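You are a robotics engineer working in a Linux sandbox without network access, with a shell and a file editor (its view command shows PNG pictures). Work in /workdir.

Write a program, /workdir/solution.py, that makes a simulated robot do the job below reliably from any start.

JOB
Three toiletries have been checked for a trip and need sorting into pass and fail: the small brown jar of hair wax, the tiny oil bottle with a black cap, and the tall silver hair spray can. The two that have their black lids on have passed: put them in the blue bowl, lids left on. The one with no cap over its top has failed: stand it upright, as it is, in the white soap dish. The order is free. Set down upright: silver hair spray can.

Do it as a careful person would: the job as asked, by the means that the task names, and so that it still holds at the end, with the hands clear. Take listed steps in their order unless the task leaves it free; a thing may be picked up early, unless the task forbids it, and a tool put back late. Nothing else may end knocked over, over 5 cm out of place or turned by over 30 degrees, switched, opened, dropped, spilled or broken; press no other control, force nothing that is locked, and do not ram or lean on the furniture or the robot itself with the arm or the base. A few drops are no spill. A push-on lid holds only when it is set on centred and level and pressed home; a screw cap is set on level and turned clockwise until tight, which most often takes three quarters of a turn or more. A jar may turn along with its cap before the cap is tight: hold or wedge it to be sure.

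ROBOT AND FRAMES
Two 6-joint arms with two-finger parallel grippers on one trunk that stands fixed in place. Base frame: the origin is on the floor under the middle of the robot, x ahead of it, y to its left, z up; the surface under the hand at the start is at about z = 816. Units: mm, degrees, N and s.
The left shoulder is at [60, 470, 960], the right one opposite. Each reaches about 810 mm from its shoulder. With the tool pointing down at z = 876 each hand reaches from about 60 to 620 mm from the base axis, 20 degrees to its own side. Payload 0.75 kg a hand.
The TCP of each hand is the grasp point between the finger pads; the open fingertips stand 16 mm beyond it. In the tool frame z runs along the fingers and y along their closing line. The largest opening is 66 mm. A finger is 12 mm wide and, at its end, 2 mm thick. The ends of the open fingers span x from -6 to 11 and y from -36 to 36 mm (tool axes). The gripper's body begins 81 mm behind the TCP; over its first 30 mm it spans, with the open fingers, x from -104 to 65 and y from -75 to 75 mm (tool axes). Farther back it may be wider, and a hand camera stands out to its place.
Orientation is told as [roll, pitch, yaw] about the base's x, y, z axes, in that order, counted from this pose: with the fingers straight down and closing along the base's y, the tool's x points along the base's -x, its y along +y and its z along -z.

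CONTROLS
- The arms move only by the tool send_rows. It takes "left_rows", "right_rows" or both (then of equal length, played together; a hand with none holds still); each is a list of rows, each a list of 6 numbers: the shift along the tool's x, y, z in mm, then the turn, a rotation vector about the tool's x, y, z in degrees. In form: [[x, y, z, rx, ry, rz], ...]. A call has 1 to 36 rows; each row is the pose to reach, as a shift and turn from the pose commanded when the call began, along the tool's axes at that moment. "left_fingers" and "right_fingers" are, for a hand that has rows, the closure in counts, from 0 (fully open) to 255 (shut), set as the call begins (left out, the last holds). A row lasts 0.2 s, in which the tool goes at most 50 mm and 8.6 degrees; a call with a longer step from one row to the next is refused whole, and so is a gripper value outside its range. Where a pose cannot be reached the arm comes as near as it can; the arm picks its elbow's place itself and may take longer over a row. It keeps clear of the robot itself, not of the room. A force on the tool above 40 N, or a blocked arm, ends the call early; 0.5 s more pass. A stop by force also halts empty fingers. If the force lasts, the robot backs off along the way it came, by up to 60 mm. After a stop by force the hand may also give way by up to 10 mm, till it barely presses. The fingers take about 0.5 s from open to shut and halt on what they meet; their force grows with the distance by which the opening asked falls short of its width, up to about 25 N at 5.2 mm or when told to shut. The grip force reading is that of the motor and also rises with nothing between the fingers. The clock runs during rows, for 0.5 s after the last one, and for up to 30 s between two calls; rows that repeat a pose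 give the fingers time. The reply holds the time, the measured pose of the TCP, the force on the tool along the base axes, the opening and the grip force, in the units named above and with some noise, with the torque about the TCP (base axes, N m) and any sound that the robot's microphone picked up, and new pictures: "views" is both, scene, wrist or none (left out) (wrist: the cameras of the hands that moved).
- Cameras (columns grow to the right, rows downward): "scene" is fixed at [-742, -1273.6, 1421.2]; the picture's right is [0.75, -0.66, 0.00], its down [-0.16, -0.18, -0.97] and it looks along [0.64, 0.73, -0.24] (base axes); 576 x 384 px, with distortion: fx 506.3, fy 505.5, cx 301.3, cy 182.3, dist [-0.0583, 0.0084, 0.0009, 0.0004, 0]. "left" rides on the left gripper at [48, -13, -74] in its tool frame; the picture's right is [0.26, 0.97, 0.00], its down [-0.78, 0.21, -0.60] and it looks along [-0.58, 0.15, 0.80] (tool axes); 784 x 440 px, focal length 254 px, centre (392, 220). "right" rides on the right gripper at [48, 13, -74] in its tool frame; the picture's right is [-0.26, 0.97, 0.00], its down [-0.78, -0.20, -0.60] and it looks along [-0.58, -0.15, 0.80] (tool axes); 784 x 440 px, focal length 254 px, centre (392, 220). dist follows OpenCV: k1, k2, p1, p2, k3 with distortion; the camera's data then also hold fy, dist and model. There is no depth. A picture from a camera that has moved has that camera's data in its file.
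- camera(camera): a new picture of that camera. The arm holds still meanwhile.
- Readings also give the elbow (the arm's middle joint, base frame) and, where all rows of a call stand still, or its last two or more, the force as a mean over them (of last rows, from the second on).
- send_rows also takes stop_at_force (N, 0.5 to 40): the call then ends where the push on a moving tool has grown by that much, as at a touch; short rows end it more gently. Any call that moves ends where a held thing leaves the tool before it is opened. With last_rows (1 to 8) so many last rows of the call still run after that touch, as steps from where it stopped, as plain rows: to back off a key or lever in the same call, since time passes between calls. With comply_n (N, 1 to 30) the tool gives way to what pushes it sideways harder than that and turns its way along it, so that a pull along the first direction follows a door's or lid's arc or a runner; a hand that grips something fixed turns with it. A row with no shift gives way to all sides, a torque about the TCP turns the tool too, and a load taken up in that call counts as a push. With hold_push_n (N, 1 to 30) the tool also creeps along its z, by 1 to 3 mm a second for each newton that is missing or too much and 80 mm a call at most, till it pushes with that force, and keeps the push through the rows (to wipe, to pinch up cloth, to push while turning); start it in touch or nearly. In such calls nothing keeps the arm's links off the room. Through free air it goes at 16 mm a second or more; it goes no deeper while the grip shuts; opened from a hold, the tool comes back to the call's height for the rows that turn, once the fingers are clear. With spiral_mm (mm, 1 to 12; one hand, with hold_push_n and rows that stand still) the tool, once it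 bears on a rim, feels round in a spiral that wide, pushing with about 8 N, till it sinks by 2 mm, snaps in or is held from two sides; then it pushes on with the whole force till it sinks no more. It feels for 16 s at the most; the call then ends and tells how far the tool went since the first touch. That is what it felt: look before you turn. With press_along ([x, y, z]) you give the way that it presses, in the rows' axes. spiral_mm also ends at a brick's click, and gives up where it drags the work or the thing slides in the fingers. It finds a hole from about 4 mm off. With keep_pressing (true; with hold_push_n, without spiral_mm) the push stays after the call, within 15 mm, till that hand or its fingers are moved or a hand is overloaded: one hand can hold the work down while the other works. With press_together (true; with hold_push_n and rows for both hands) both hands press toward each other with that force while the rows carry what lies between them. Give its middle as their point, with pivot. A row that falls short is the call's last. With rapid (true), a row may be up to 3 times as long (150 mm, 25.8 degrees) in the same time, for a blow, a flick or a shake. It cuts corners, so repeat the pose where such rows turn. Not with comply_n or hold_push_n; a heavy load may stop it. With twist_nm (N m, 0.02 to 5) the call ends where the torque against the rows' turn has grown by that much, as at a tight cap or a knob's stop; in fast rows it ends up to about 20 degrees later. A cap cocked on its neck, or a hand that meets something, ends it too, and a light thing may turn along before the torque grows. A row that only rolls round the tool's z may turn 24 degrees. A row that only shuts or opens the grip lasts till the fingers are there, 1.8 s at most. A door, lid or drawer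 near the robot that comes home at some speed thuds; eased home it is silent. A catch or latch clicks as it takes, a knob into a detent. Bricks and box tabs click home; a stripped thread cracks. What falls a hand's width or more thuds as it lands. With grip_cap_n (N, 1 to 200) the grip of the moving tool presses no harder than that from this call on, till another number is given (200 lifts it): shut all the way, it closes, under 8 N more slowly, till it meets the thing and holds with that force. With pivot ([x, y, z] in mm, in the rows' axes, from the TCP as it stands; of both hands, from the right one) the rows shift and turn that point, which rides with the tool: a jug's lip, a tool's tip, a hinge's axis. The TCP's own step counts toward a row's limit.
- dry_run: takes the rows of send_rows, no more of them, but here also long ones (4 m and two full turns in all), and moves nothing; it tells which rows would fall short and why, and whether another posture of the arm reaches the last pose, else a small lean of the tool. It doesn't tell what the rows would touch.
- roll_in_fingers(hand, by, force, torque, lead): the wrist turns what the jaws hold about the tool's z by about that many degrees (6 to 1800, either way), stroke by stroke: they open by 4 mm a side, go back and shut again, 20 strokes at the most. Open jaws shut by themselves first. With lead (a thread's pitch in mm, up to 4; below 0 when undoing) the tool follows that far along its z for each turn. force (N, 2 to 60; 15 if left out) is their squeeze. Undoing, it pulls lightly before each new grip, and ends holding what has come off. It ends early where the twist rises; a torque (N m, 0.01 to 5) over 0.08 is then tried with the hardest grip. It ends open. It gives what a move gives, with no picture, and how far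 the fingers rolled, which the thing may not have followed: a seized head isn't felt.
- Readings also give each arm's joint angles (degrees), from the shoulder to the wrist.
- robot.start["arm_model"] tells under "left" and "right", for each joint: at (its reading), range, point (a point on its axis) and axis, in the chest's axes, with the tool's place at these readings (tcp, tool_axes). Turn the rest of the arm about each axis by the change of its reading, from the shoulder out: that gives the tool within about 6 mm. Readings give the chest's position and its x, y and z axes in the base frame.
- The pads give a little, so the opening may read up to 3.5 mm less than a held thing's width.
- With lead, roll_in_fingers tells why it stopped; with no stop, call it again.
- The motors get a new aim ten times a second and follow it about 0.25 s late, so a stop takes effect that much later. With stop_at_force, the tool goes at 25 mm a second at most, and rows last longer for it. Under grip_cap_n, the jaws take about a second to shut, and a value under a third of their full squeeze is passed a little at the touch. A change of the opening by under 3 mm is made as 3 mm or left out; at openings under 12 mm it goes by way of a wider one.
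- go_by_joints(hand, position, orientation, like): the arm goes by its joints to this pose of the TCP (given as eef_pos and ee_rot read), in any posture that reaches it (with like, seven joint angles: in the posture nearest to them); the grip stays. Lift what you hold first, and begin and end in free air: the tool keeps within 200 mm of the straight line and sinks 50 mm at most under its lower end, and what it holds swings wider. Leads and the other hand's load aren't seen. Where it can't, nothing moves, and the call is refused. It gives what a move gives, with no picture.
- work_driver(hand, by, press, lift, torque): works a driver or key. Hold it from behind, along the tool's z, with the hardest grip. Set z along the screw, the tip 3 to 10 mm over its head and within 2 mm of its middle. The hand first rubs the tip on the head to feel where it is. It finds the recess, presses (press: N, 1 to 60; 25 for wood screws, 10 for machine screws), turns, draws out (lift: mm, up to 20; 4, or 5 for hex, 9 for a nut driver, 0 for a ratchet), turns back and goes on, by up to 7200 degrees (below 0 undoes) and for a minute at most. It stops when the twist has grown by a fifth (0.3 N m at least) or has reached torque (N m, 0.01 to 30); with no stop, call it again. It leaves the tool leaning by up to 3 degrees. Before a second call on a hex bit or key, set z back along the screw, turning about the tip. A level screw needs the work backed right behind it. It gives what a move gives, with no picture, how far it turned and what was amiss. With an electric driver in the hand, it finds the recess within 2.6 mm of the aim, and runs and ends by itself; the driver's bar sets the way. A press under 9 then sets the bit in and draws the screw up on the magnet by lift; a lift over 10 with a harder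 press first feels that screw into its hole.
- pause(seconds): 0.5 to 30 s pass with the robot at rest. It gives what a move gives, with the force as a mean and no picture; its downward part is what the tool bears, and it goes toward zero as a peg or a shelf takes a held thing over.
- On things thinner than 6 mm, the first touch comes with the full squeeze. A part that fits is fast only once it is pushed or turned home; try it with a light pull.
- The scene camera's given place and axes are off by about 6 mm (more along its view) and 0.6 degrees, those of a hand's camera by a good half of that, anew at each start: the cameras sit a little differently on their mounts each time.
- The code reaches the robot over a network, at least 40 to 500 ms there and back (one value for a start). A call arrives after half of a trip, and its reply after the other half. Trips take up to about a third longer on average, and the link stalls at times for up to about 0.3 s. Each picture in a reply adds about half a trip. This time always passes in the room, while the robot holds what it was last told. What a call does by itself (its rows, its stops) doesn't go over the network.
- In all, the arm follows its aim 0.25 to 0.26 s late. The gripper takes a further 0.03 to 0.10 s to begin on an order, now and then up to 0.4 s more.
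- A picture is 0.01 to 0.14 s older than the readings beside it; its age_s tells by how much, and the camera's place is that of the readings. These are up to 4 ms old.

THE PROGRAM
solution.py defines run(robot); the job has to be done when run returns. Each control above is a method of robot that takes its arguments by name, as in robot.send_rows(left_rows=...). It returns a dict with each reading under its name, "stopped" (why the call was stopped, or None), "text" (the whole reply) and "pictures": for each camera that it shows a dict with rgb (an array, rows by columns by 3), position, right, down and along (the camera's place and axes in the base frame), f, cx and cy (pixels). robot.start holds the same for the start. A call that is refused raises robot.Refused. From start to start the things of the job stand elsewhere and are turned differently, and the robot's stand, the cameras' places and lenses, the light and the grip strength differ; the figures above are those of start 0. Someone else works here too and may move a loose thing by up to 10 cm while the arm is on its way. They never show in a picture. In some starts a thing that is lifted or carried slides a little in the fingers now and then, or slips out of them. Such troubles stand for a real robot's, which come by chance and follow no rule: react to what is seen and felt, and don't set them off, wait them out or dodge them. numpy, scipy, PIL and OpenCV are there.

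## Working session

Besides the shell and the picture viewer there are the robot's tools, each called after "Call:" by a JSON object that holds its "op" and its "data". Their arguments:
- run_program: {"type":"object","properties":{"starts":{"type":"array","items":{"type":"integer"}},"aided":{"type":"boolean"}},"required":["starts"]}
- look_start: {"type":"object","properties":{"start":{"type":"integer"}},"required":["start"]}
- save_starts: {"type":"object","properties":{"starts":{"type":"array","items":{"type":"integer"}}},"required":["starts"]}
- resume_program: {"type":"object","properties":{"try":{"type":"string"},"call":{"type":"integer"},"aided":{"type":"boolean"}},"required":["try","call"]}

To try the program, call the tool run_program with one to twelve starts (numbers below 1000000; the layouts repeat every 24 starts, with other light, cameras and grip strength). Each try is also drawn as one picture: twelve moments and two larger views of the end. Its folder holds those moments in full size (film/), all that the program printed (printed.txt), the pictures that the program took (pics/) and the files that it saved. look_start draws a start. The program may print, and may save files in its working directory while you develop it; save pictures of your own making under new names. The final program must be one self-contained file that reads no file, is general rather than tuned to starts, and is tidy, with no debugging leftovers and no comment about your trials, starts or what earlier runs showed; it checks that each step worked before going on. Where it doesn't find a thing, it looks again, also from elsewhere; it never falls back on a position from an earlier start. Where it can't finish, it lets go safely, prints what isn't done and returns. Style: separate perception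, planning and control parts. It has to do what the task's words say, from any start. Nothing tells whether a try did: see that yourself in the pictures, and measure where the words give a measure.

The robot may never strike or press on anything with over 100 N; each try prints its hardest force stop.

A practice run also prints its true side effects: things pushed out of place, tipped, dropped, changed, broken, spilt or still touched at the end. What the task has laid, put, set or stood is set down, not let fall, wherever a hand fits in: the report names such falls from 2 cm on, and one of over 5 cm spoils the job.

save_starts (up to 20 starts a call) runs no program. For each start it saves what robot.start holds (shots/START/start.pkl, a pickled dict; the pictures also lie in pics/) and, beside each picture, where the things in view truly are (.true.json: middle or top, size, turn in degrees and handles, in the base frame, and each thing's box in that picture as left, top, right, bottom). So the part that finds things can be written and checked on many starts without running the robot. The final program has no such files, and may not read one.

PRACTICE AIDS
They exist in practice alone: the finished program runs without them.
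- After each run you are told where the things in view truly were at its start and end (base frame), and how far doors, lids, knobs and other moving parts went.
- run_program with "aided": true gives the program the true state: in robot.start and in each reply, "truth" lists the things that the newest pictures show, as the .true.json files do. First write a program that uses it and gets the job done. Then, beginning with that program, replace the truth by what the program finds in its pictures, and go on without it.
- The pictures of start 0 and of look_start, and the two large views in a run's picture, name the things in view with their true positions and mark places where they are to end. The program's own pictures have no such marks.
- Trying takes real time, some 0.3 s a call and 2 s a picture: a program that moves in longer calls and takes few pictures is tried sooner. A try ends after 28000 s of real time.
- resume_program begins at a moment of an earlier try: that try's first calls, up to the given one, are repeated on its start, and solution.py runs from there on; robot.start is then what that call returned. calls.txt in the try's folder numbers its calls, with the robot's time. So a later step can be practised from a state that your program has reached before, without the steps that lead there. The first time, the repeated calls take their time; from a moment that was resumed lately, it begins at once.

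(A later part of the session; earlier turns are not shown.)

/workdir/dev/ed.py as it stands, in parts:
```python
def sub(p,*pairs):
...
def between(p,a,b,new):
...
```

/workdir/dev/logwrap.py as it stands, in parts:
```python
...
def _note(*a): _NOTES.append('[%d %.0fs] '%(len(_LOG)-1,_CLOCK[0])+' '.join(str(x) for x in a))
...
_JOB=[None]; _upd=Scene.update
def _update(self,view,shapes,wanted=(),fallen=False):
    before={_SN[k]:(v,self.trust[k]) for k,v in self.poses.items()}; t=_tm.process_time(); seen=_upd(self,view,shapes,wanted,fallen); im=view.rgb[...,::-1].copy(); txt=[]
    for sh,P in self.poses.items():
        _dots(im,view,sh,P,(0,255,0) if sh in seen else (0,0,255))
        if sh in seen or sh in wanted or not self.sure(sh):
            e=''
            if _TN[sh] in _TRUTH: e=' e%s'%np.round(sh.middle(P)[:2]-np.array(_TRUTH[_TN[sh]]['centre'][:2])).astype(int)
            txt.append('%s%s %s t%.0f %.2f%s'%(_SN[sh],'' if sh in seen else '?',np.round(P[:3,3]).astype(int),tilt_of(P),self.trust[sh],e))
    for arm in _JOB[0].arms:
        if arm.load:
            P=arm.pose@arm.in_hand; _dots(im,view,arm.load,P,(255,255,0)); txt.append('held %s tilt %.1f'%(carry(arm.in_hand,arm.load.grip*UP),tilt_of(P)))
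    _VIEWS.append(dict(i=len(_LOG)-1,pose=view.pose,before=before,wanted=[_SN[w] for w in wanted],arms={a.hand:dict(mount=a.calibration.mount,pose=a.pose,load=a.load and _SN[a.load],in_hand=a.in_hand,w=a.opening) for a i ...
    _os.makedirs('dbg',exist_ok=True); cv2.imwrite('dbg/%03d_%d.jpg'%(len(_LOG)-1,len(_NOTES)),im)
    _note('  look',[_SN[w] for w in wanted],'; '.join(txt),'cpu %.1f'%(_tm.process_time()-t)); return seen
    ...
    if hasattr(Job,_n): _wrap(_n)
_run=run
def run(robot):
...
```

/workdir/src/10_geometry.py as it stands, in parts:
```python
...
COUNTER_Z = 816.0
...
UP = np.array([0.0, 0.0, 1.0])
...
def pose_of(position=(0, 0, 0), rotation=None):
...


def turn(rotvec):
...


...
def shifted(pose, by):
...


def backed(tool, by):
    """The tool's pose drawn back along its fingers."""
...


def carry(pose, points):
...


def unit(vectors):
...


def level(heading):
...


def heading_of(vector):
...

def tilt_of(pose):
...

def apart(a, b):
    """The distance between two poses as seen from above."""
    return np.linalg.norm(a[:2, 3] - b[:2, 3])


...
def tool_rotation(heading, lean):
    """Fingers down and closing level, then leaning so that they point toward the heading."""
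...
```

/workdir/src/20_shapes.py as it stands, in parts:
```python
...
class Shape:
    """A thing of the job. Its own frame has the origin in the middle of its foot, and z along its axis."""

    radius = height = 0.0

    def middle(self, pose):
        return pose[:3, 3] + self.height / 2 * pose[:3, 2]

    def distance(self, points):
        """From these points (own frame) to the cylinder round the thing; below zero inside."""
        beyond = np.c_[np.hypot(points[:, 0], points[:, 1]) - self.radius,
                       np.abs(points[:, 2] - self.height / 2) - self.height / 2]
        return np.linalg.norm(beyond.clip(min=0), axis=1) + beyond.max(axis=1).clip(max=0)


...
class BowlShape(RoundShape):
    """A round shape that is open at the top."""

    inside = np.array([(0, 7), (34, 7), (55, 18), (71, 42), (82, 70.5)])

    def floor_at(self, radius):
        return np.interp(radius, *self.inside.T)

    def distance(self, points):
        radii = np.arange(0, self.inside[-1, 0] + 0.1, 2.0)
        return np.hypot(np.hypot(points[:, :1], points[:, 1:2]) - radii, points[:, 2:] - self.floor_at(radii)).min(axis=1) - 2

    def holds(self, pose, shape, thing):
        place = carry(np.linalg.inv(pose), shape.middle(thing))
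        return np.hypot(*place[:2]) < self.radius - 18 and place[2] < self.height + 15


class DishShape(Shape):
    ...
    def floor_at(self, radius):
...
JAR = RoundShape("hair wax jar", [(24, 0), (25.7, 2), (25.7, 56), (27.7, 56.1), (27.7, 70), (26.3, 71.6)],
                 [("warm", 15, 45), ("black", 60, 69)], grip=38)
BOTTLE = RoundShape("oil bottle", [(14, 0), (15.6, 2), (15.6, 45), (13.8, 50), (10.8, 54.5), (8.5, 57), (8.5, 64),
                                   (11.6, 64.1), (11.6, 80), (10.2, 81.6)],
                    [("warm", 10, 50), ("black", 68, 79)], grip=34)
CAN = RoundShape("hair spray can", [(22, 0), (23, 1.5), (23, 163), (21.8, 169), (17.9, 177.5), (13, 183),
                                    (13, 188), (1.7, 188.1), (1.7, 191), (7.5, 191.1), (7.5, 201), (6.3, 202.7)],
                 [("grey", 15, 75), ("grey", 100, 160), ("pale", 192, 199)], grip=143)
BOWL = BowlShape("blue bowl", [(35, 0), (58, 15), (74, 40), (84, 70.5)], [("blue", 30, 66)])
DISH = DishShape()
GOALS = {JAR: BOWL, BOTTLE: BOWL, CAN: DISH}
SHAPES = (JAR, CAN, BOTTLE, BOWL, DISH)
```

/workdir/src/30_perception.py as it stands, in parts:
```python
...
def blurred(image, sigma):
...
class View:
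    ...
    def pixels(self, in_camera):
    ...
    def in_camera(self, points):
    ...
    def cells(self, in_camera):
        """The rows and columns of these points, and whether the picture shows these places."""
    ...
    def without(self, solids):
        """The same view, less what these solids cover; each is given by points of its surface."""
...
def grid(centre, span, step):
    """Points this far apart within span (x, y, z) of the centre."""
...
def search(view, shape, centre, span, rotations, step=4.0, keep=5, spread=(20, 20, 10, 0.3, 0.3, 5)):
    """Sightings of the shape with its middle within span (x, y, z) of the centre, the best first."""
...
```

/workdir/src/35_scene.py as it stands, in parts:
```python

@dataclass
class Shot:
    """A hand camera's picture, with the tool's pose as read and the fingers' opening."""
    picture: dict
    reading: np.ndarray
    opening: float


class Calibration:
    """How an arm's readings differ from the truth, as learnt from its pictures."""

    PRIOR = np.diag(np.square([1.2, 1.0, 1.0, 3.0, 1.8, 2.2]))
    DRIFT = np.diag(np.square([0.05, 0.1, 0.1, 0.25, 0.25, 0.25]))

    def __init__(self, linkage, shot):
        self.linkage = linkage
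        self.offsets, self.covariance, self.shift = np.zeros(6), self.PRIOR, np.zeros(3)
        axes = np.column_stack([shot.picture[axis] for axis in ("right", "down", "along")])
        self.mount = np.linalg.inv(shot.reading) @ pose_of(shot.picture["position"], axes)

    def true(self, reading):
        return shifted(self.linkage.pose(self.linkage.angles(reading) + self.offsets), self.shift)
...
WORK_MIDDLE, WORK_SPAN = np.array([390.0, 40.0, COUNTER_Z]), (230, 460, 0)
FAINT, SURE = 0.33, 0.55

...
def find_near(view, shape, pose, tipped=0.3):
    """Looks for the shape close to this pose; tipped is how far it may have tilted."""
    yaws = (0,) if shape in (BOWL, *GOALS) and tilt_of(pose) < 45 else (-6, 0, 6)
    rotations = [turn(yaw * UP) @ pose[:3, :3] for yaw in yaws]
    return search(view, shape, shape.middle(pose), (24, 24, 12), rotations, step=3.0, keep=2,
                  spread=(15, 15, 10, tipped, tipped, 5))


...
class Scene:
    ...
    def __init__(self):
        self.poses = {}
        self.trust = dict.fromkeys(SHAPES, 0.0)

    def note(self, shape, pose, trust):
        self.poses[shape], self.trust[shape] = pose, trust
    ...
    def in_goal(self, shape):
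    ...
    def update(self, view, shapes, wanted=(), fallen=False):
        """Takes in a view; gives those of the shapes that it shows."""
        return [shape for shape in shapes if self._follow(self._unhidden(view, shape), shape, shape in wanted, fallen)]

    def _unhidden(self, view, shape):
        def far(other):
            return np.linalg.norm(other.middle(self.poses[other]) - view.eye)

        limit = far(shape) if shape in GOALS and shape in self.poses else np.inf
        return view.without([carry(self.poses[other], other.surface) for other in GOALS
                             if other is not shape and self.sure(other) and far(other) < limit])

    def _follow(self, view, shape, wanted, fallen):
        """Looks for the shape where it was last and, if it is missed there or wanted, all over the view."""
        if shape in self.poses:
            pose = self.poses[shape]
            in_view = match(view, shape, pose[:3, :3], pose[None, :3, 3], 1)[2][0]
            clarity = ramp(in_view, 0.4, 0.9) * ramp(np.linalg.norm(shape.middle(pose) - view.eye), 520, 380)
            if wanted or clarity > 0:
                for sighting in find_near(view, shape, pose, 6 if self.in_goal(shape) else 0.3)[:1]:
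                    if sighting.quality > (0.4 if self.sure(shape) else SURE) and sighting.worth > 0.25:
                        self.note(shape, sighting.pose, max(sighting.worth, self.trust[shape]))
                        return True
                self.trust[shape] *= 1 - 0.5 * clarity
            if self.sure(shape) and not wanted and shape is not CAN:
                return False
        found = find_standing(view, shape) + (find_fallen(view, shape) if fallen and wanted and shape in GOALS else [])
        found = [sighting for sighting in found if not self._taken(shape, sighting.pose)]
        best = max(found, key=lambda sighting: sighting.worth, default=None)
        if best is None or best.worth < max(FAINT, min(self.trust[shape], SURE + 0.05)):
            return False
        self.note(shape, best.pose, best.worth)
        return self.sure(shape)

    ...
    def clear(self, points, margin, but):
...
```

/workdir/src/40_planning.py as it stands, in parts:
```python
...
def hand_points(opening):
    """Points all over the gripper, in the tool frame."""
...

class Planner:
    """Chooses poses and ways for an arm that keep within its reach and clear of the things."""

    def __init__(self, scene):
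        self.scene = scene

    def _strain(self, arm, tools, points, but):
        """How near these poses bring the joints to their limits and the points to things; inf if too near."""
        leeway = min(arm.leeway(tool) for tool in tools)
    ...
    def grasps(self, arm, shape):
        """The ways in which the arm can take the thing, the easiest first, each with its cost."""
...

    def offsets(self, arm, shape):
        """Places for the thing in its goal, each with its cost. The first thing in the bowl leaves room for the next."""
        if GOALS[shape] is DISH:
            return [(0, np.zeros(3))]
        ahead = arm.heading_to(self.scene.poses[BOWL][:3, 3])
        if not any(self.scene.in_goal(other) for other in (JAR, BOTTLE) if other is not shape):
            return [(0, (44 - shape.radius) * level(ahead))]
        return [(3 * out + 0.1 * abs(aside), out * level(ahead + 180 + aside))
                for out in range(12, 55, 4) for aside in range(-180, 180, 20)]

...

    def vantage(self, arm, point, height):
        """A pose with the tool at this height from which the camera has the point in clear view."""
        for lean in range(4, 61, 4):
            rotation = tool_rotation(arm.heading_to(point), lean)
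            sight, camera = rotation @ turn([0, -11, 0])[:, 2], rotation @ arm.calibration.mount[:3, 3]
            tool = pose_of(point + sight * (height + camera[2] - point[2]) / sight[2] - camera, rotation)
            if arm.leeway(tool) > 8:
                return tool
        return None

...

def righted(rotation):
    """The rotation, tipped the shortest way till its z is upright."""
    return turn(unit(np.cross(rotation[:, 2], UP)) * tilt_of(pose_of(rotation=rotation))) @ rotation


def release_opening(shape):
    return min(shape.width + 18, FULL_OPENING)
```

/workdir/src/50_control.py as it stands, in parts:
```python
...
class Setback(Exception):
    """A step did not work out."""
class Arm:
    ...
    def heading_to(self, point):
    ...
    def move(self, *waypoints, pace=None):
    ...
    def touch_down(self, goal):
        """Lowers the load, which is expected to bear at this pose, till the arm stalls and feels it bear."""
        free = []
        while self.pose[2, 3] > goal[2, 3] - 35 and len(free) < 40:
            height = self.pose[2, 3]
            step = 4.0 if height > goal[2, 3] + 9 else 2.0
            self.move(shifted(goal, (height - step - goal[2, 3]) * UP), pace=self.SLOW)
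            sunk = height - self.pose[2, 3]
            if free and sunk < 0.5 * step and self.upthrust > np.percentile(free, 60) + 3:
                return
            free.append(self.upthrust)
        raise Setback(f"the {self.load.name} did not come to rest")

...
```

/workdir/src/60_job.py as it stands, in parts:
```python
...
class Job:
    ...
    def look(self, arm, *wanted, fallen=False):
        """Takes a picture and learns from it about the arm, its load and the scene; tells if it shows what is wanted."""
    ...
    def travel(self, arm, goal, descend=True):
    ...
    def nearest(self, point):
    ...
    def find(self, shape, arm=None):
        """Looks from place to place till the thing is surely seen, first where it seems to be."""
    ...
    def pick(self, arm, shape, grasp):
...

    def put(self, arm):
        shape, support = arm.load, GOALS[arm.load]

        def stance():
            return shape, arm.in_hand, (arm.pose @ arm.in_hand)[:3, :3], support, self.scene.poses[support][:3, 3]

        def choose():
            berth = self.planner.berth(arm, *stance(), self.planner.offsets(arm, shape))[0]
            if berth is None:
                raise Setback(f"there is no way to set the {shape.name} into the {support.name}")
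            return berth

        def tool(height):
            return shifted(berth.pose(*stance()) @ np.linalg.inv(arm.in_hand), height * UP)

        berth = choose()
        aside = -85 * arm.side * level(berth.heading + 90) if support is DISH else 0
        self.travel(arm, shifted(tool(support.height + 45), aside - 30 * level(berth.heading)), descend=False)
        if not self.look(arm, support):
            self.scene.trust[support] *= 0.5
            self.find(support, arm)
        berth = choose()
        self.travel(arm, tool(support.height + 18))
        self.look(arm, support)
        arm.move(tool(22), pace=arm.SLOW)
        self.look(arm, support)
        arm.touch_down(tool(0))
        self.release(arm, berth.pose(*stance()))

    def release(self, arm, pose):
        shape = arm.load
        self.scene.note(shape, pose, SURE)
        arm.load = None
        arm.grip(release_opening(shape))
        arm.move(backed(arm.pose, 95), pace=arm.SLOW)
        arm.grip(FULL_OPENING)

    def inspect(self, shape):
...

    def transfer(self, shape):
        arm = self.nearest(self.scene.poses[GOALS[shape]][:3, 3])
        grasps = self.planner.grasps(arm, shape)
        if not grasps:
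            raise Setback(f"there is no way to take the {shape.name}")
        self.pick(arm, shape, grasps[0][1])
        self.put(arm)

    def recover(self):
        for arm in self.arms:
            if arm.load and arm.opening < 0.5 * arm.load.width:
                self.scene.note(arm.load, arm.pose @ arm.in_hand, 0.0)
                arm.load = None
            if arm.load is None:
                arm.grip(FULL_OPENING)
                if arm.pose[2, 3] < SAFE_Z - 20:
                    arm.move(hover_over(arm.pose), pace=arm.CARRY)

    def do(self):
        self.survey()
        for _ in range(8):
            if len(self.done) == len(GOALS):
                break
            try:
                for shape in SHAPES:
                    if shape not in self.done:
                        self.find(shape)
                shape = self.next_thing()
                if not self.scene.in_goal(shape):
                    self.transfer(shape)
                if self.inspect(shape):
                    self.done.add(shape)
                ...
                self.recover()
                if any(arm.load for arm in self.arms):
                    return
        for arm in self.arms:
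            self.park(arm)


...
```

View /workdir/view/a.png

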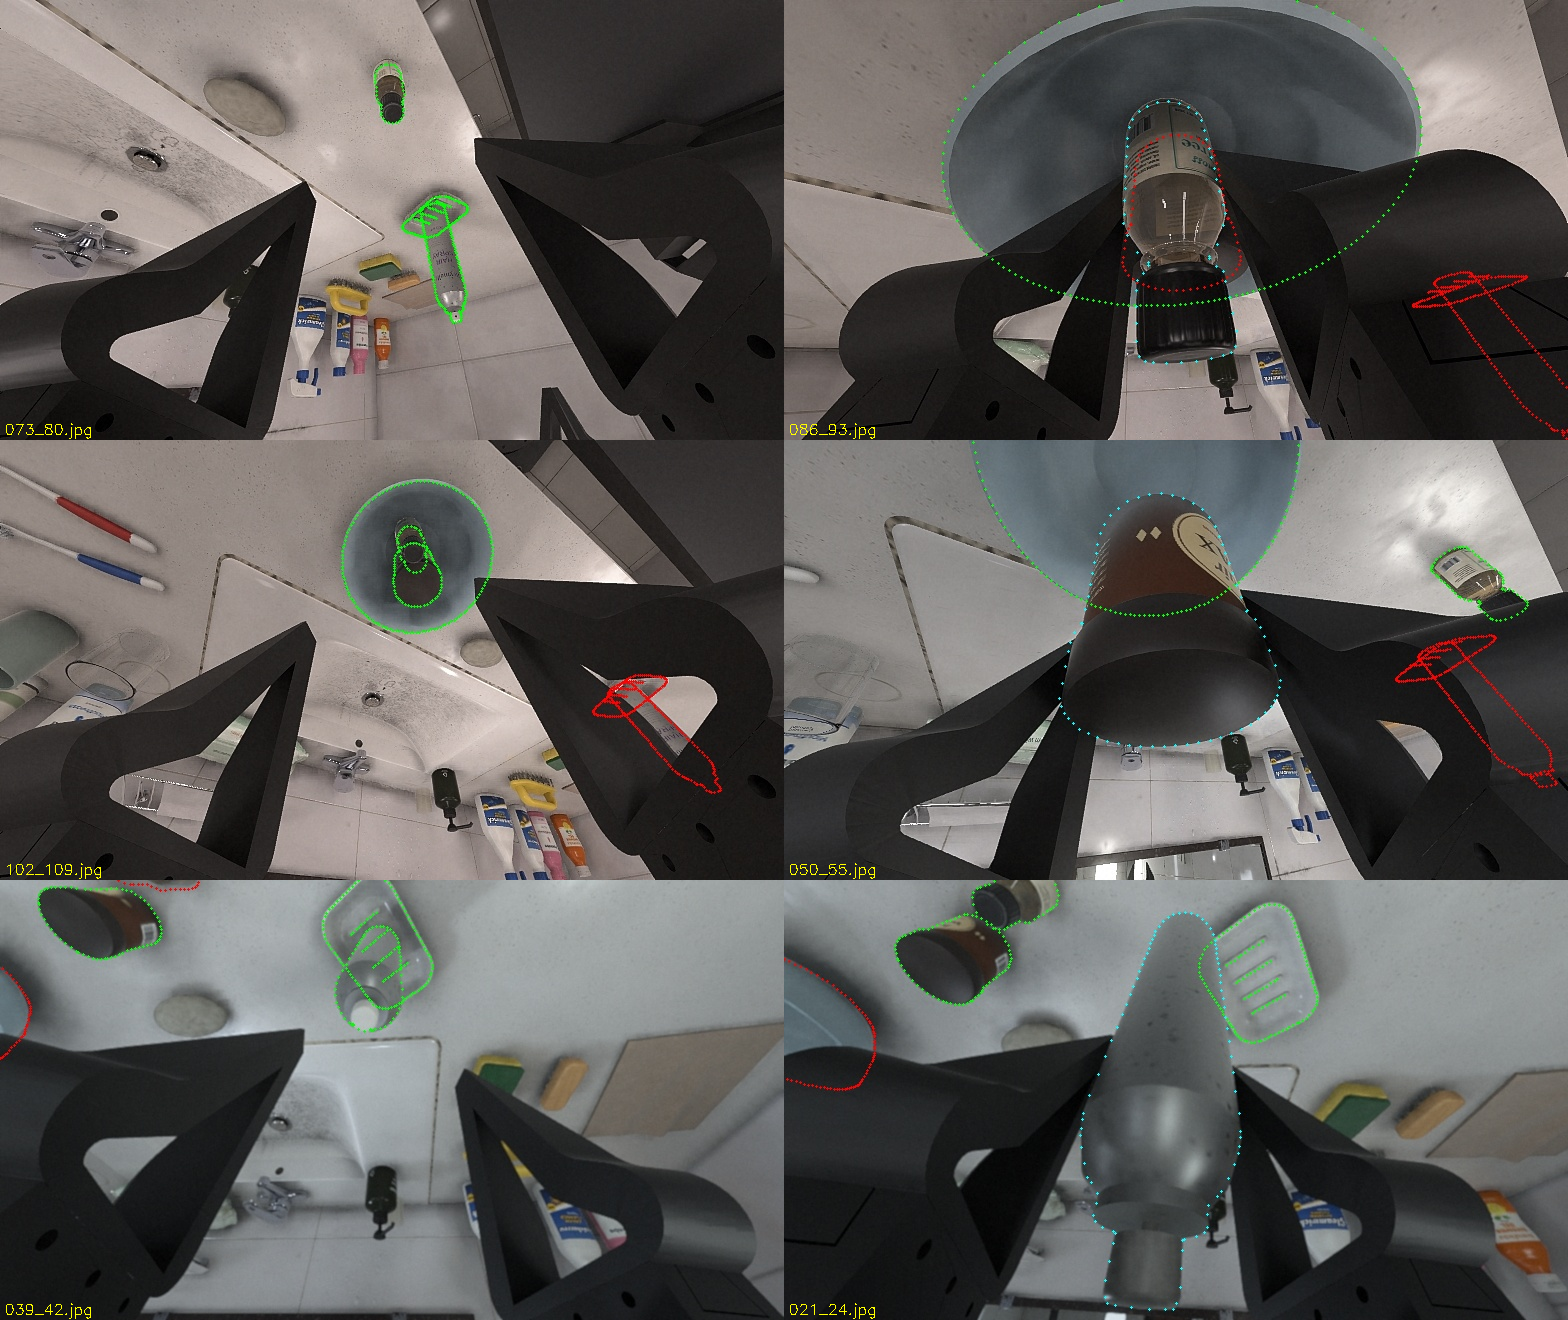

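```bash
cd /workdir && python3 - <<'EOF'
import sys; sys.path.insert(0,'dev')
from ed import *
sub('src/10_geometry.py',('''def apart(a, b):''','''def righted(rotation):
    """The rotation, tipped the shortest way till its z is upright."""
    return turn(unit(np.cross(rotation[:, 2], UP)) * tilt_of(rotation)) @ rotation


def apart(a, b):'''))
sub('src/20_shapes.py',
('''    radius = height = 0.0
''','''    radius = height = 0.0
    surface = np.zeros((1, 3))
'''),
('''    def distance(self, points):
        """From these''','''    def rested(self, pose, support=None, base=COUNTER_Z * UP):
        """The pose raised or lowered till the thing rests on the support that stands at base, or on the counter."""
        points = carry(pose, self.surface) - base
        floor = support.floor_at(np.linalg.norm(points[:, :2], axis=1)) if support else 0.0
        return shifted(pose, (floor - points[:, 2]).max() * UP)

    def distance(self, points):
        """From these'''),
('[(0, 7), (34, 7), (55, 18), (71, 42), (82, 70.5)]','[(0, 7), (42, 7), (56, 18), (71, 42), (82, 70.5)]'),
('("black", 68, 79)], grip=34)','("black", 68, 79)], grip=37)'))
sub('src/35_scene.py',
('''    return search(view, shape, shape.middle(pose), (24, 24, 12), rotations, step=3.0, keep=2,
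                  spread=(15, 15, 10, tipped, tipped, 5))''','''    return search(view, shape, shape.middle(pose), (24, 24, 6), rotations, step=3.0, keep=2,
                  spread=(15, 15, 4, tipped, tipped, 5))'''),
('''            pose = self.poses[shape]
            in_view =''','''            pose = self._rested(shape)
            in_view ='''),
('6 if self.in_goal(shape) else 0.3','6 if wanted and self.in_goal(shape) else 0.3'),
('''    def _unhidden(self''','''    def _rested(self, shape):
        goal = GOALS.get(shape)
        support = (goal, self.poses[goal][:3, 3]) if self.in_goal(shape) else ()
        return shape.rested(self.poses[shape], *support)

    def _map_counter(self, view):
        """Notes of the counter's spots in view whether anything unknown lies there."""
        view = view.without([carry(pose, shape.surface) for shape, pose in self.poses.items() if shape in GOALS])
        around = np.array([out * level(heading) for out in range(4, 50, 5) for heading in range(0, 360, 15)])
        row, column, shown = view.cells(view.in_camera(COUNTER_SPOTS[:, None] + around))
        light = blurred(view.tones[..., 0], 2.0)
        slope = np.hypot(*np.gradient(light))[row, column]
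        judged = shown.all(axis=1) & (np.linalg.norm(COUNTER_SPOTS - view.eye, axis=1) < 480)
        self.bare[judged] = ((slope > 0.014).mean(axis=1) < 0.02)[judged]

    def _unhidden(self'''),
('''        return [shape for shape in shapes if self._follow(self._unhidden(view, shape), shape, shape in wanted, fallen)]
''','''        seen = [shape for shape in shapes if self._follow(self._unhidden(view, shape), shape, shape in wanted, fallen)]
        self._map_counter(view)
        return seen
'''),
('''        self.trust = dict.fromkeys(SHAPES, 0.0)
''','''        self.trust = dict.fromkeys(SHAPES, 0.0)
        self.bare = np.zeros(len(COUNTER_SPOTS), bool)
'''),
('''FAINT, SURE =''','''COUNTER_SPOTS = grid(np.array([350.0, 40.0, COUNTER_Z]), (75, 375, 0), 25.0)
FAINT, SURE ='''))
between('src/40_planning.py','@dataclass\nclass Berth','class Planner','''@dataclass
class Berth:
    """A way to set a thing down: on what (None is the counter), where from the middle of that, and the tool's heading.

    tip: by how much the thing is tipped ahead, so that the tool leans less.
    """
    support: Shape
    offset: np.ndarray
    heading: float
    tip: float = 0.0

    def pose(self, scene, shape, in_hand, lies):
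        """The thing's pose at rest. lies: its rotation now if it is to be laid down as it is, else None."""
        attitude = righted(tool_rotation(0, 45) @ in_hand[:3, :3]) if lies is None else lies
        facing = heading_of((attitude @ in_hand[:3, :3].T)[:, 1]) - 90
        rotation = turn(self.heading * UP) @ turn([0, self.tip, 0]) @ turn(-facing * UP) @ attitude
        base = scene.poses[self.support][:3, 3] if self.support else COUNTER_Z * UP
        return shape.rested(pose_of(base + self.offset - shape.height / 2 * rotation[:, 2], rotation), self.support, base)


''')
between('src/40_planning.py','    def offsets(self','    def vantage','''    def _offsets(self, arm, shape, support, toward):
        """Places for the thing on the support, each with its cost. The first in the bowl leaves room for the next."""
        if support is None:
            return [(0.3 * np.linalg.norm((spot - toward)[:2]), spot * [1, 1, 0]) for spot in COUNTER_SPOTS[self.scene.bare]
                    if self.scene.clear(spot[None], 75, [shape])]
        if support is DISH:
            return [(0, np.zeros(3))]
        ahead = arm.heading_to(self.scene.poses[BOWL][:3, 3])
        if not any(self.scene.in_goal(other) for other in (JAR, BOTTLE) if other is not shape):
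            return [(3 * abs(out - 45 + shape.radius), out * level(ahead)) for out in range(1, 34, 4)]
        return [(3 * out + 0.1 * abs(aside), out * level(ahead + 180 + aside))
                for out in range(10, 55, 3) for aside in range(-180, 180, 20)]

    def berth(self, arm, shape, in_hand, lies, support, toward=None):
        """The cost of the easiest way to set the held thing on the support, and that way (None if there is none)."""
        base = self.scene.poses[support][:3, 3] if support else np.zeros(3)
        options = [(cost + 0.4 * abs(aside) + 3 * tip, Berth(support, offset, arm.heading_to(base + offset) + aside, tip))
                   for cost, offset in self._offsets(arm, shape, support, toward)
                   for aside in range(-90, 91, 15) for tip in ((0, 7, 14) if support is BOWL else (0,))]
        points, best = hand_points(release_opening(shape)), (np.inf, None)
        for cost, berth in sorted(options, key=lambda pair: pair[0])[:1500]:
            if cost >= best[0]:
                break
            pose = berth.pose(self.scene, shape, in_hand, lies)
            if self.scene.clear(carry(pose, shape.surface), 2, [shape, support]):
                tool = pose @ np.linalg.inv(in_hand)
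                tools = [tool, shifted(tool, 40 * UP), shifted(tool, 80 * UP), backed(tool, 40), backed(tool, 90)]
                best = min(best, (cost + self._strain(arm, tools, points, [shape]), berth), key=lambda pair: pair[0])
        return best

    def transfer(self, arm, shape, support, toward=None):
        """The cost of the easiest way for the arm to bring the thing to the support, and its grasp (or None)."""
        pose, best = self.scene.poses[shape], (np.inf, None)
        tried = set()
        for cost, grasp in self.grasps(arm, shape):
            key = grasp.lean, tilt_of(pose) > 45 and grasp.heading
            if cost < best[0] and key not in tried:
                tried.add(key)
                in_hand = np.linalg.inv(grasp.tool(shape, pose)) @ pose
                cost += self.berth(arm, shape, in_hand, kept_lying(shape, pose), support, toward)[0]
                best = min(best, (cost, grasp), key=lambda pair: pair[0])
        return best

''')
between('src/40_planning.py','def righted','def release_opening','''def kept_lying(shape, pose):
    """The rotation of a thing that lies on its side and may stay so; else None."""
    return pose[:3, :3] if shape is not CAN and tilt_of(pose) > 45 else None


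''')
between('src/60_job.py','    def put(self','    def release','''    def put(self, arm, support, toward=None):
        shape = arm.load
        lies = kept_lying(shape, arm.pose @ arm.in_hand)

        def choose():
            berth = self.planner.berth(arm, shape, arm.in_hand, lies, support, toward)[1]
            if berth is None:
                raise Setback(f"there is no way to set the {shape.name} down")
            return berth

        def tool(height):
            return shifted(berth.pose(self.scene, shape, arm.in_hand, lies) @ np.linalg.inv(arm.in_hand), height * UP)

        berth, wanted = choose(), [support] if support else []
        if support:
            aside = -85 * arm.side * level(berth.heading + 90) if support is DISH else 0
            self.travel(arm, shifted(tool(support.height + 45), aside - 30 * level(berth.heading)), descend=False)
            if not self.look(arm, support):
                self.scene.trust[support] *= 0.5
                self.find(support, arm)
            berth = choose()
        self.travel(arm, tool(support.height + 18 if support else 50))
        self.look(arm, *wanted)
        arm.move(tool(20), pace=arm.SLOW)
        self.look(arm, *wanted)
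        arm.touch_down(tool(0))
        self.release(arm, tool(0) @ arm.in_hand)

''')
between('src/60_job.py','    def transfer(self','    def recover','''    def transfer(self, shape):
        """Brings the thing to its goal or, where that can't be done in one go, to a spot from which it can."""
        goal, pose = GOALS[shape], self.scene.poses[shape]
        target = self.scene.poses[goal][:3, 3]
        arm, fallen_can = self.nearest(target), shape is CAN and tilt_of(pose) > 45
        grasp = None if fallen_can else self.planner.transfer(arm, shape, goal)[1]
        if grasp is None:
            goal, target = None, (target + shape.middle(pose)) / 2
            (_, grasp), arm = min(((self.planner.transfer(arm, shape, None, target), arm) for arm in self.arms),
                                  key=lambda option: option[0][0])
        if grasp is None:
            raise Setback(f"there is no way to take the {shape.name}")
        self.pick(arm, shape, grasp)
        self.put(arm, goal, target)

''')
sub('src/60_job.py',('''                if self.inspect(shape):''','''                if self.scene.in_goal(shape) and self.inspect(shape):'''),
('''                arm.load = None
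            if arm.load is None:''','''                arm.load = None
            if arm.load:
                self.put(arm, None, arm.pose[:3, 3])
            else:'''),
('''                if any(arm.load for arm in self.arms):
                    return
''',''))
sub('src/50_control.py',('''            if free and sunk < 0.5 * step and self.upthrust > np.percentile(free, 60) + 3:
''','''            firmly = 3.0 if self.load is CAN or height > goal[2, 3] + 4 else 1.0
            if free and sunk < 0.5 * step and self.upthrust > np.percentile(free, 60) + firmly:
'''))
sub('dev/logwrap.py',("    for arm in _JOB[0].arms:\n","    for u in view.pixels(view.in_camera(COUNTER_SPOTS[self.bare])):\n        if np.abs(u).max()<5000: cv2.circle(im,tuple(int(x) for x in np.round(u)),1,(255,0,255),-1)\n    for arm in _JOB[0].arms:\n"),
("_run=run","_brt=Planner.berth\ndef _berth(self,arm,*a,**k):\n    r=_brt(self,arm,*a,**k)\n    if arm.load: _note('   berth %.0f'%r[0],r[1] and (r[1].offset,round(r[1].heading),r[1].tip))\n    return r\nPlanner.berth=_berth\n_run=run"))
EOF
python3 dev/build.py logwrap.py && python3 -c "import solution"
```

```text
(no output)
```

Call:
{"op": "run_program", "data": {"starts": [1,2,3,4,5,6,7,8], "aided": true}}

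```text
start 1: the program ran to its end; ended at 518 s after 230 calls; force stops 1, the hardest at 40 N; side effects: hair spray tipped; picture: runs/007_start1/film.png
truly, at the start (base frame, mm): hair wax tin middle [330.0, 27.0, 850.0], turned -90.0 degrees; small plastic bowl middle [394.0, -204.0, 852.0], turned -147.0 degrees; oil dropper bottle middle [290.0, 107.0, 856.0], turned -90.0 degrees; hair spray can middle [422.0, 221.0, 910.0], turned 60.0 degrees; soap dish top [334.0, 346.0, 826.0], turned 44.0 degrees; spray button middle [422.0, 221.0, 1013.0], slid to -0.0 (shut 0.0, open 3.0); wax tin lid middle [330.0, 27.0, 880.0], turned -90.0 degrees; lid middle [290.0, 107.0, 890.0], turned -90.0 degrees; pumice stone middle [440.0, 37.0, 833.0], turned -90.0 degrees; soap dish middle [334.0, 346.0, 828.0], turned 44.0 degrees
truly, at the end (base frame, mm): hair wax tin middle [403.0, -198.0, 857.0], turned -112.0 degrees; small plastic bowl middle [394.0, -204.0, 852.0], turned -147.0 degrees; oil dropper bottle middle [422.0, -66.0, 856.0], turned -117.0 degrees; hair spray can middle [436.0, 335.0, 854.0], turned -132.0 degrees; soap dish top [336.0, 345.0, 826.0], turned 41.0 degrees; soap dish middle [336.0, 345.0, 828.0], turned 41.0 degrees; wax tin lid middle [403.0, -198.0, 887.0], turned -112.0 degrees; toothbrush middle [530.0, -550.0, 824.0], turned -95.0 degrees
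truly, parts that move: spray button slides from 0 (shut) to 3 (open) mm: -0 at the start, -0 to -0 on the way, -0 at the end; soap pump slides from 0 (shut) to 15 (open) mm: -0 at the start, -0 to -0 on the way, -0 at the end; spray bottle trigger turns from 0 (shut) to 20 (open) degrees: -0 at the start, -0 to -0 on the way, -0 at the end; drain stopper slides from 0 (shut) to 11 (open) mm: -0 at the start, -0 to -0 on the way, -0 at the end; left cupboard door turns from 0 (shut) to 95 (open) degrees: 0 at the start, 0 to 0 on the way, 0 at the end; right cupboard door turns from 0 (shut) to 95 (open) degrees: 0 at the start, 0 to 0 on the way, 0 at the end
Setback: the hair spray can slipped out of the fingers.
Setback: the right arm stopped: stopped in row 12 (right hand): the force on the tool passed its limit at 40 N (the readings are from after the stop); the commanded pose is now the measured one.
Setback: there is no way to set the oil bottle down.
Not done: ['oil bottle', 'hair spray can']

start 2: the program ran to its end; ended at 430 s after 202 calls; force stops 0; side effects: none; picture: runs/007_start2/film.png
truly, at the start (base frame, mm): hair wax tin middle [330.0, 79.0, 850.0], turned -90.0 degrees; small plastic bowl middle [371.0, -170.0, 852.0], turned 31.0 degrees; oil dropper bottle middle [290.0, 159.0, 856.0], turned -90.0 degrees; hair spray can middle [416.0, 199.0, 910.0], turned 27.0 degrees; soap dish top [375.0, 355.0, 826.0], turned 32.0 degrees; spray button middle [416.0, 199.0, 1013.0], slid to -0.0 (shut 0.0, open 3.0); lid middle [290.0, 159.0, 890.0], turned -90.0 degrees; toothbrush middle [530.0, -500.0, 824.0], turned -95.0 degrees; wax tin lid middle [330.0, 79.0, 880.0], turned -90.0 degrees; toothbrush middle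 [600.0, -490.0, 824.0], turned -86.0 degrees; soap dish middle [375.0, 355.0, 828.0], turned 32.0 degrees; pumice stone middle [440.0, 89.0, 833.0], turned -90.0 degrees; tumbler middle [730.0, -420.0, 862.0], turned -90.0 degrees; bar of soap middle [650.0, -710.0, 831.0], turned -102.0 degrees; top toiletry drawer middle [443.0, -643.0, 657.0], slid to 0.0 (shut 0.0, open 400.0); toothbrush pot middle [770.0, -550.0, 866.0], turned -90.0 degrees
truly, at the end (base frame, mm): hair wax tin middle [379.0, -162.0, 857.0], turned -109.0 degrees; small plastic bowl middle [372.0, -170.0, 852.0], turned 31.0 degrees; oil dropper bottle middle [319.0, -14.0, 856.0], turned -104.0 degrees; hair spray can middle [374.0, 355.0, 919.0], turned 44.0 degrees; soap dish top [375.0, 355.0, 826.0], turned 32.0 degrees; spray button middle [374.0, 355.0, 1022.0], slid to -0.0 (shut 0.0, open 3.0); soap dish middle [375.0, 355.0, 828.0], turned 32.0 degrees; wax tin lid middle [379.0, -162.0, 887.0], turned -109.0 degrees; toothbrush middle [530.0, -500.0, 824.0], turned -95.0 degrees; sponge middle [580.0, 520.0, 832.0]
truly, parts that move: spray button slides from 0 (shut) to 3 (open) mm: -0 at the start, -0 to -0 on the way, -0 at the end; top toiletry drawer slides from 0 (shut) to 400 (open) mm: 0 at the start, 0 to 0 on the way, 0 at the end; soap pump slides from 0 (shut) to 15 (open) mm: -0 at the start, -0 to -0 on the way, -0 at the end; right cupboard door turns from 0 (shut) to 95 (open) degrees: 0 at the start, 0 to 0 on the way, 0 at the end; left cupboard door turns from 0 (shut) to 95 (open) degrees: 0 at the start, 0 to 0 on the way, 0 at the end
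Not done: ['oil bottle']

start 3: the program ran to its end; ended at 96 s after 43 calls; force stops 0; side effects: hair spray tipped; picture: runs/007_start3/film.png
truly, at the start (base frame, mm): hair wax tin middle [330.0, 81.0, 850.0], turned -90.0 degrees; small plastic bowl middle [323.0, -80.0, 852.0], turned -73.0 degrees; oil dropper bottle middle [290.0, 161.0, 856.0], turned -90.0 degrees; hair spray can middle [275.0, 314.0, 910.0], turned -120.0 degrees; soap dish top [420.0, 351.0, 826.0], turned -2.0 degrees; spray button middle [275.0, 314.0, 1013.0], slid to -0.0 (shut 0.0, open 3.0); toothbrush middle [530.0, -500.0, 824.0], turned -95.0 degrees; soap dish middle [420.0, 351.0, 828.0], turned -2.0 degrees; toothbrush middle [600.0, -490.0, 824.0], turned -86.0 degrees; lid middle [290.0, 161.0, 890.0], turned -90.0 degrees; wax tin lid middle [330.0, 81.0, 880.0], turned -90.0 degrees; comb middle [540.0, -750.0, 818.0], turned -83.0 degrees; tumbler middle [730.0, -420.0, 862.0], turned -90.0 degrees; sponge middle [580.0, 520.0, 832.0]; bar of soap middle [650.0, -710.0, 831.0], turned -102.0 degrees; pumice stone middle [440.0, 91.0, 833.0], turned -90.0 degrees
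truly, at the end (base frame, mm): hair wax tin middle [330.0, 81.0, 850.0], turned -90.0 degrees; small plastic bowl middle [323.0, -80.0, 852.0], turned -73.0 degrees; oil dropper bottle middle [290.0, 161.0, 856.0], turned -90.0 degrees; hair spray can middle [379.0, 283.0, 839.0], turned -110.0 degrees; soap dish top [420.0, 351.0, 826.0], turned -2.0 degrees; soap dish middle [420.0, 351.0, 828.0], turned -2.0 degrees; lid middle [290.0, 161.0, 890.0], turned -90.0 degrees; spray button middle [475.0, 247.0, 839.0], slid to -0.0 (shut 0.0, open 3.0); toothbrush middle [530.0, -500.0, 824.0], turned -95.0 degrees; wax tin lid middle [330.0, 81.0, 880.0], turned -90.0 degrees; sponge middle [580.0, 520.0, 832.0]
truly, parts that move: spray button slides from 0 (shut) to 3 (open) mm: -0 at the start, -0 to -0 on the way, -0 at the end; top toiletry drawer slides from 0 (shut) to 400 (open) mm: 0 at the start, 0 to 0 on the way, 0 at the end
Setback: the hair spray can slipped out of the fingers.
Setback: there is no way to take the hair spray can.
Setback: there is no way to take the hair spray can.
Setback: there is no way to take the hair spray can.
Setback: there is no way to take the hair spray can.
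Setback: there is no way to take the hair spray can.
Setback: there is no way to take the hair spray can.
Setback: there is no way to take the hair spray can.
Not done: ['hair wax jar', 'oil bottle', 'hair spray can']

start 4: the program ran to its end; ended at 462 s after 205 calls; force stops 0; side effects: none; picture: runs/007_start4/film.png
truly, at the start (base frame, mm): hair wax tin middle [380.0, -39.0, 850.0], turned -90.0 degrees; small plastic bowl middle [448.0, -236.0, 852.0], turned -92.0 degrees; oil dropper bottle middle [340.0, 41.0, 856.0], turned -90.0 degrees; hair spray can middle [306.0, 111.0, 910.0], turned -87.0 degrees; soap dish top [378.0, 298.0, 826.0], turned -119.0 degrees; spray button middle [306.0, 111.0, 1013.0], slid to -0.0 (shut 0.0, open 3.0); wax tin lid middle [380.0, -39.0, 880.0], turned -90.0 degrees; lid middle [340.0, 41.0, 890.0], turned -90.0 degrees; soap dish middle [378.0, 298.0, 828.0], turned -119.0 degrees; pumice stone middle [490.0, -29.0, 833.0], turned -90.0 degrees; sponge middle [630.0, 420.0, 832.0]
truly, at the end (base frame, mm): hair wax tin middle [459.0, -230.0, 857.0], turned -128.0 degrees; small plastic bowl middle [449.0, -236.0, 852.0], turned -91.0 degrees; oil dropper bottle middle [403.0, -51.0, 856.0], turned -101.0 degrees; hair spray can middle [379.0, 297.0, 919.0], turned -60.0 degrees; soap dish top [378.0, 298.0, 826.0], turned -119.0 degrees; spray button middle [379.0, 297.0, 1022.0], slid to -0.0 (shut 0.0, open 3.0); soap dish middle [378.0, 298.0, 828.0], turned -119.0 degrees; wax tin lid middle [459.0, -230.0, 887.0], turned -128.0 degrees
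truly, parts that move: spray button slides from 0 (shut) to 3 (open) mm: -0 at the start, -0 to -0 on the way, -0 at the end; drain stopper slides from 0 (shut) to 11 (open) mm: -0 at the start, -0 to -0 on the way, -0 at the end; right cupboard door turns from 0 (shut) to 95 (open) degrees: 0 at the start, 0 to 0 on the way, 0 at the end; left cupboard door turns from 0 (shut) to 95 (open) degrees: 0 at the start, 0 to 0 on the way, 0 at the end
Not done: ['oil bottle']

start 5: the program ran to its end; ended at 389 s after 195 calls; force stops 1, the hardest at 47 N; side effects: none; picture: runs/007_start5/film.png
truly, at the start (base frame, mm): hair wax tin middle [380.0, 7.0, 850.0], turned -90.0 degrees; small plastic bowl middle [418.0, -196.0, 852.0], turned -113.0 degrees; oil dropper bottle middle [340.0, 87.0, 856.0], turned -90.0 degrees; hair spray can middle [414.0, 130.0, 910.0], turned 22.0 degrees; soap dish top [428.0, 268.0, 826.0], turned -147.0 degrees; spray button middle [414.0, 130.0, 1013.0], slid to -0.0 (shut 0.0, open 3.0); wax tin lid middle [380.0, 7.0, 880.0], turned -90.0 degrees; lid middle [340.0, 87.0, 890.0], turned -90.0 degrees; pumice stone middle [490.0, 17.0, 833.0], turned -90.0 degrees; soap dish middle [428.0, 268.0, 828.0], turned -147.0 degrees
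truly, at the end (base frame, mm): hair wax tin middle [430.0, -186.0, 857.0], turned -126.0 degrees; small plastic bowl middle [422.0, -193.0, 852.0], turned -113.0 degrees; oil dropper bottle middle [317.0, -362.0, 832.0], turned -31.0 degrees; hair spray can middle [428.0, 266.0, 919.0], turned 35.0 degrees; soap dish top [428.0, 268.0, 826.0], turned -147.0 degrees; spray button middle [428.0, 266.0, 1022.0], slid to -0.0 (shut 0.0, open 3.0); lid middle [299.0, -391.0, 832.0], turned -31.0 degrees; wax tin lid middle [430.0, -186.0, 887.0], turned -126.0 degrees; soap dish middle [428.0, 268.0, 828.0], turned -147.0 degrees; toothbrush middle [580.0, -550.0, 824.0], turned -95.0 degrees
truly, parts that move: spray button slides from 0 (shut) to 3 (open) mm: -0 at the start, -0 to -0 on the way, -0 at the end; right cupboard door turns from 0 (shut) to 95 (open) degrees: 0 at the start, 0 to 0 on the way, 0 at the end; left cupboard door turns from 0 (shut) to 95 (open) degrees: 0 at the start, 0 to 0 on the way, 0 at the end; top toiletry drawer slides from 0 (shut) to 400 (open) mm: 0 at the start, 0 to 0 on the way, 0 at the end
Setback: the hair spray can slipped out of the fingers.
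Setback: there is no way to set the oil bottle down.
Setback: the right arm stopped: stopped in row 2 (right hand): the force on the tool passed its limit at 47 N (the readings are from after the stop); the commanded pose is now the measured one.
Setback: the oil bottle is not where it was.
Not done: ['oil bottle']

start 6: the program ran to its end; ended at 417 s after 202 calls; force stops 0; side effects: none; picture: runs/007_start6/film.png
truly, at the start (base frame, mm): hair wax tin middle [330.0, 42.0, 850.0], turned -90.0 degrees; small plastic bowl middle [310.0, -148.0, 852.0], turned 79.0 degrees; oil dropper bottle middle [290.0, 122.0, 856.0], turned -90.0 degrees; hair spray can middle [472.0, 232.0, 910.0], turned -82.0 degrees; soap dish top [455.0, 365.0, 826.0], turned 86.0 degrees; spray button middle [472.0, 232.0, 1013.0], slid to -0.0 (shut 0.0, open 3.0); wax tin lid middle [330.0, 42.0, 880.0], turned -90.0 degrees; lid middle [290.0, 122.0, 890.0], turned -90.0 degrees; pumice stone middle [440.0, 52.0, 833.0], turned -90.0 degrees; soap dish middle [455.0, 365.0, 828.0], turned 86.0 degrees; sponge middle [580.0, 520.0, 832.0]
truly, at the end (base frame, mm): hair wax tin middle [319.0, -136.0, 857.0], turned -100.0 degrees; small plastic bowl middle [312.0, -146.0, 852.0], turned 80.0 degrees; oil dropper bottle middle [327.0, 14.0, 856.0], turned -99.0 degrees; hair spray can middle [454.0, 365.0, 919.0], turned -68.0 degrees; soap dish top [455.0, 365.0, 826.0], turned 86.0 degrees; spray button middle [454.0, 365.0, 1022.0], slid to -0.0 (shut 0.0, open 3.0); soap dish middle [455.0, 365.0, 828.0], turned 86.0 degrees; wax tin lid middle [319.0, -136.0, 887.0], turned -100.0 degrees; toothbrush middle [530.0, -500.0, 824.0],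 turned -95.0 degrees; sponge middle [580.0, 520.0, 832.0]; toothbrush middle [600.0, -490.0, 824.0], turned -86.0 degrees
truly, parts that move: spray button slides from 0 (shut) to 3 (open) mm: -0 at the start, -0 to -0 on the way, -0 at the end; soap pump slides from 0 (shut) to 15 (open) mm: -0 at the start, -0 to -0 on the way, -0 at the end; drain stopper slides from 0 (shut) to 11 (open) mm: -0 at the start, -0 to -0 on the way, -0 at the end; right cupboard door turns from 0 (shut) to 95 (open) degrees: 0 at the start, 0 to 0 on the way, 0 at the end; left cupboard door turns from 0 (shut) to 95 (open) degrees: 0 at the start, 0 to 0 on the way, 0 at the end
Not done: ['oil bottle']

start 7: the program ran to its end; ended at 421 s after 207 calls; force stops 0; side effects: none; picture: runs/007_start7/film.png
truly, at the start (base frame, mm): hair wax tin middle [330.0, 31.0, 850.0], turned -90.0 degrees; small plastic bowl middle [343.0, -119.0, 852.0], turned 167.0 degrees; oil dropper bottle middle [290.0, 111.0, 856.0], turned -90.0 degrees; hair spray can middle [358.0, 153.0, 910.0], turned -124.0 degrees; soap dish top [351.0, 385.0, 826.0], turned -71.0 degrees; spray button middle [358.0, 153.0, 1013.0], slid to -0.0 (shut 0.0, open 3.0); toothbrush middle [530.0, -500.0, 824.0], turned -95.0 degrees; toothbrush middle [600.0, -490.0, 824.0], turned -86.0 degrees; soap dish middle [351.0, 385.0, 828.0], turned -71.0 degrees; lid middle [290.0, 111.0, 890.0], turned -90.0 degrees; comb middle [540.0, -750.0, 818.0], turned -83.0 degrees; tumbler middle [730.0, -420.0, 862.0], turned -90.0 degrees; bar of soap middle [650.0, -710.0, 831.0], turned -102.0 degrees; wax tin lid middle [330.0, 31.0, 880.0], turned -90.0 degrees; top toiletry drawer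 middle [443.0, -643.0, 657.0], slid to 0.0 (shut 0.0, open 400.0); toothbrush pot middle [770.0, -550.0, 866.0], turned -90.0 degrees
truly, at the end (base frame, mm): hair wax tin middle [350.0, -110.0, 857.0], turned -103.0 degrees; small plastic bowl middle [344.0, -118.0, 852.0], turned 168.0 degrees; oil dropper bottle middle [300.0, 17.0, 856.0], turned -95.0 degrees; hair spray can middle [351.0, 385.0, 919.0], turned -93.0 degrees; soap dish top [351.0, 385.0, 826.0], turned -71.0 degrees; spray button middle [351.0, 385.0, 1022.0], slid to -0.0 (shut 0.0, open 3.0); soap dish middle [351.0, 385.0, 828.0], turned -71.0 degrees; wax tin lid middle [350.0, -110.0, 887.0], turned -103.0 degrees; toothbrush middle [530.0, -500.0, 824.0], turned -95.0 degrees; sponge middle [580.0, 520.0, 832.0]; toothbrush middle [600.0, -490.0, 824.0], turned -86.0 degrees
truly, parts that move: spray button slides from 0 (shut) to 3 (open) mm: -0 at the start, -0 to -0 on the way, -0 at the end; top toiletry drawer slides from 0 (shut) to 400 (open) mm: 0 at the start, 0 to 0 on the way, 0 at the end; right cupboard door turns from 0 (shut) to 95 (open) degrees: 0 at the start, 0 to 0 on the way, 0 at the end; left cupboard door turns from 0 (shut) to 95 (open) degrees: 0 at the start, 0 to 0 on the way, 0 at the end; drain stopper slides from 0 (shut) to 11 (open) mm: -0 at the start, -0 to -0 on the way, -0 at the end
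Not done: ['oil bottle']

start 8: the program ran to its end; ended at 461 s after 217 calls; force stops 0; side effects: none; picture: runs/007_start8/film.png
truly, at the start (base frame, mm): hair wax tin middle [366.0, -40.0, 850.0], turned -90.0 degrees; small plastic bowl middle [351.0, -207.0, 852.0], turned 113.0 degrees; oil dropper bottle middle [326.0, 40.0, 856.0], turned -90.0 degrees; hair spray can middle [446.0, 73.0, 910.0], turned 98.0 degrees; soap dish top [310.0, 268.0, 826.0], turned -130.0 degrees; spray button middle [446.0, 73.0, 1013.0], slid to -0.0 (shut 0.0, open 3.0); wax tin lid middle [366.0, -40.0, 880.0], turned -90.0 degrees; lid middle [326.0, 40.0, 890.0], turned -90.0 degrees; soap dish middle [310.0, 268.0, 828.0], turned -130.0 degrees; pumice stone middle [476.0, -30.0, 833.0], turned -90.0 degrees
truly, at the end (base frame, mm): hair wax tin middle [361.0, -199.0, 859.0], turned -112.0 degrees; small plastic bowl middle [351.0, -207.0, 852.0], turned 113.0 degrees; oil dropper bottle middle [281.0, -59.0, 856.0], turned -98.0 degrees; hair spray can middle [311.0, 269.0, 919.0], turned 112.0 degrees; spray button middle [311.0, 269.0, 1022.0], slid to -0.0 (shut 0.0, open 3.0); wax tin lid middle [360.0, -200.0, 889.0], turned -112.0 degrees; soap dish middle [310.0, 268.0, 828.0], turned -130.0 degrees; toothbrush middle [530.0, -550.0, 824.0], turned -95.0 degrees; lid middle [281.0, -59.0, 890.0], turned -98.0 degrees; toothbrush middle [600.0, -540.0, 824.0], turned -86.0 degrees
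truly, parts that move: spray button slides from 0 (shut) to 3 (open) mm: -0 at the start, -0 to -0 on the way, -0 at the end; soap pump slides from 0 (shut) to 15 (open) mm: -0 at the start, -0 to -0 on the way, -0 at the end; drain stopper slides from 0 (shut) to 11 (open) mm: -0 at the start, -0 to -0 on the way, -0 at the end; right cupboard door turns from 0 (shut) to 95 (open) degrees: 0 at the start, 0 to 0 on the way, 0 at the end; left cupboard door turns from 0 (shut) to 95 (open) degrees: 0 at the start, 0 to 0 on the way, 0 at the end
Setback: there is no way to set the oil bottle down.
Not done: ['oil bottle']
```

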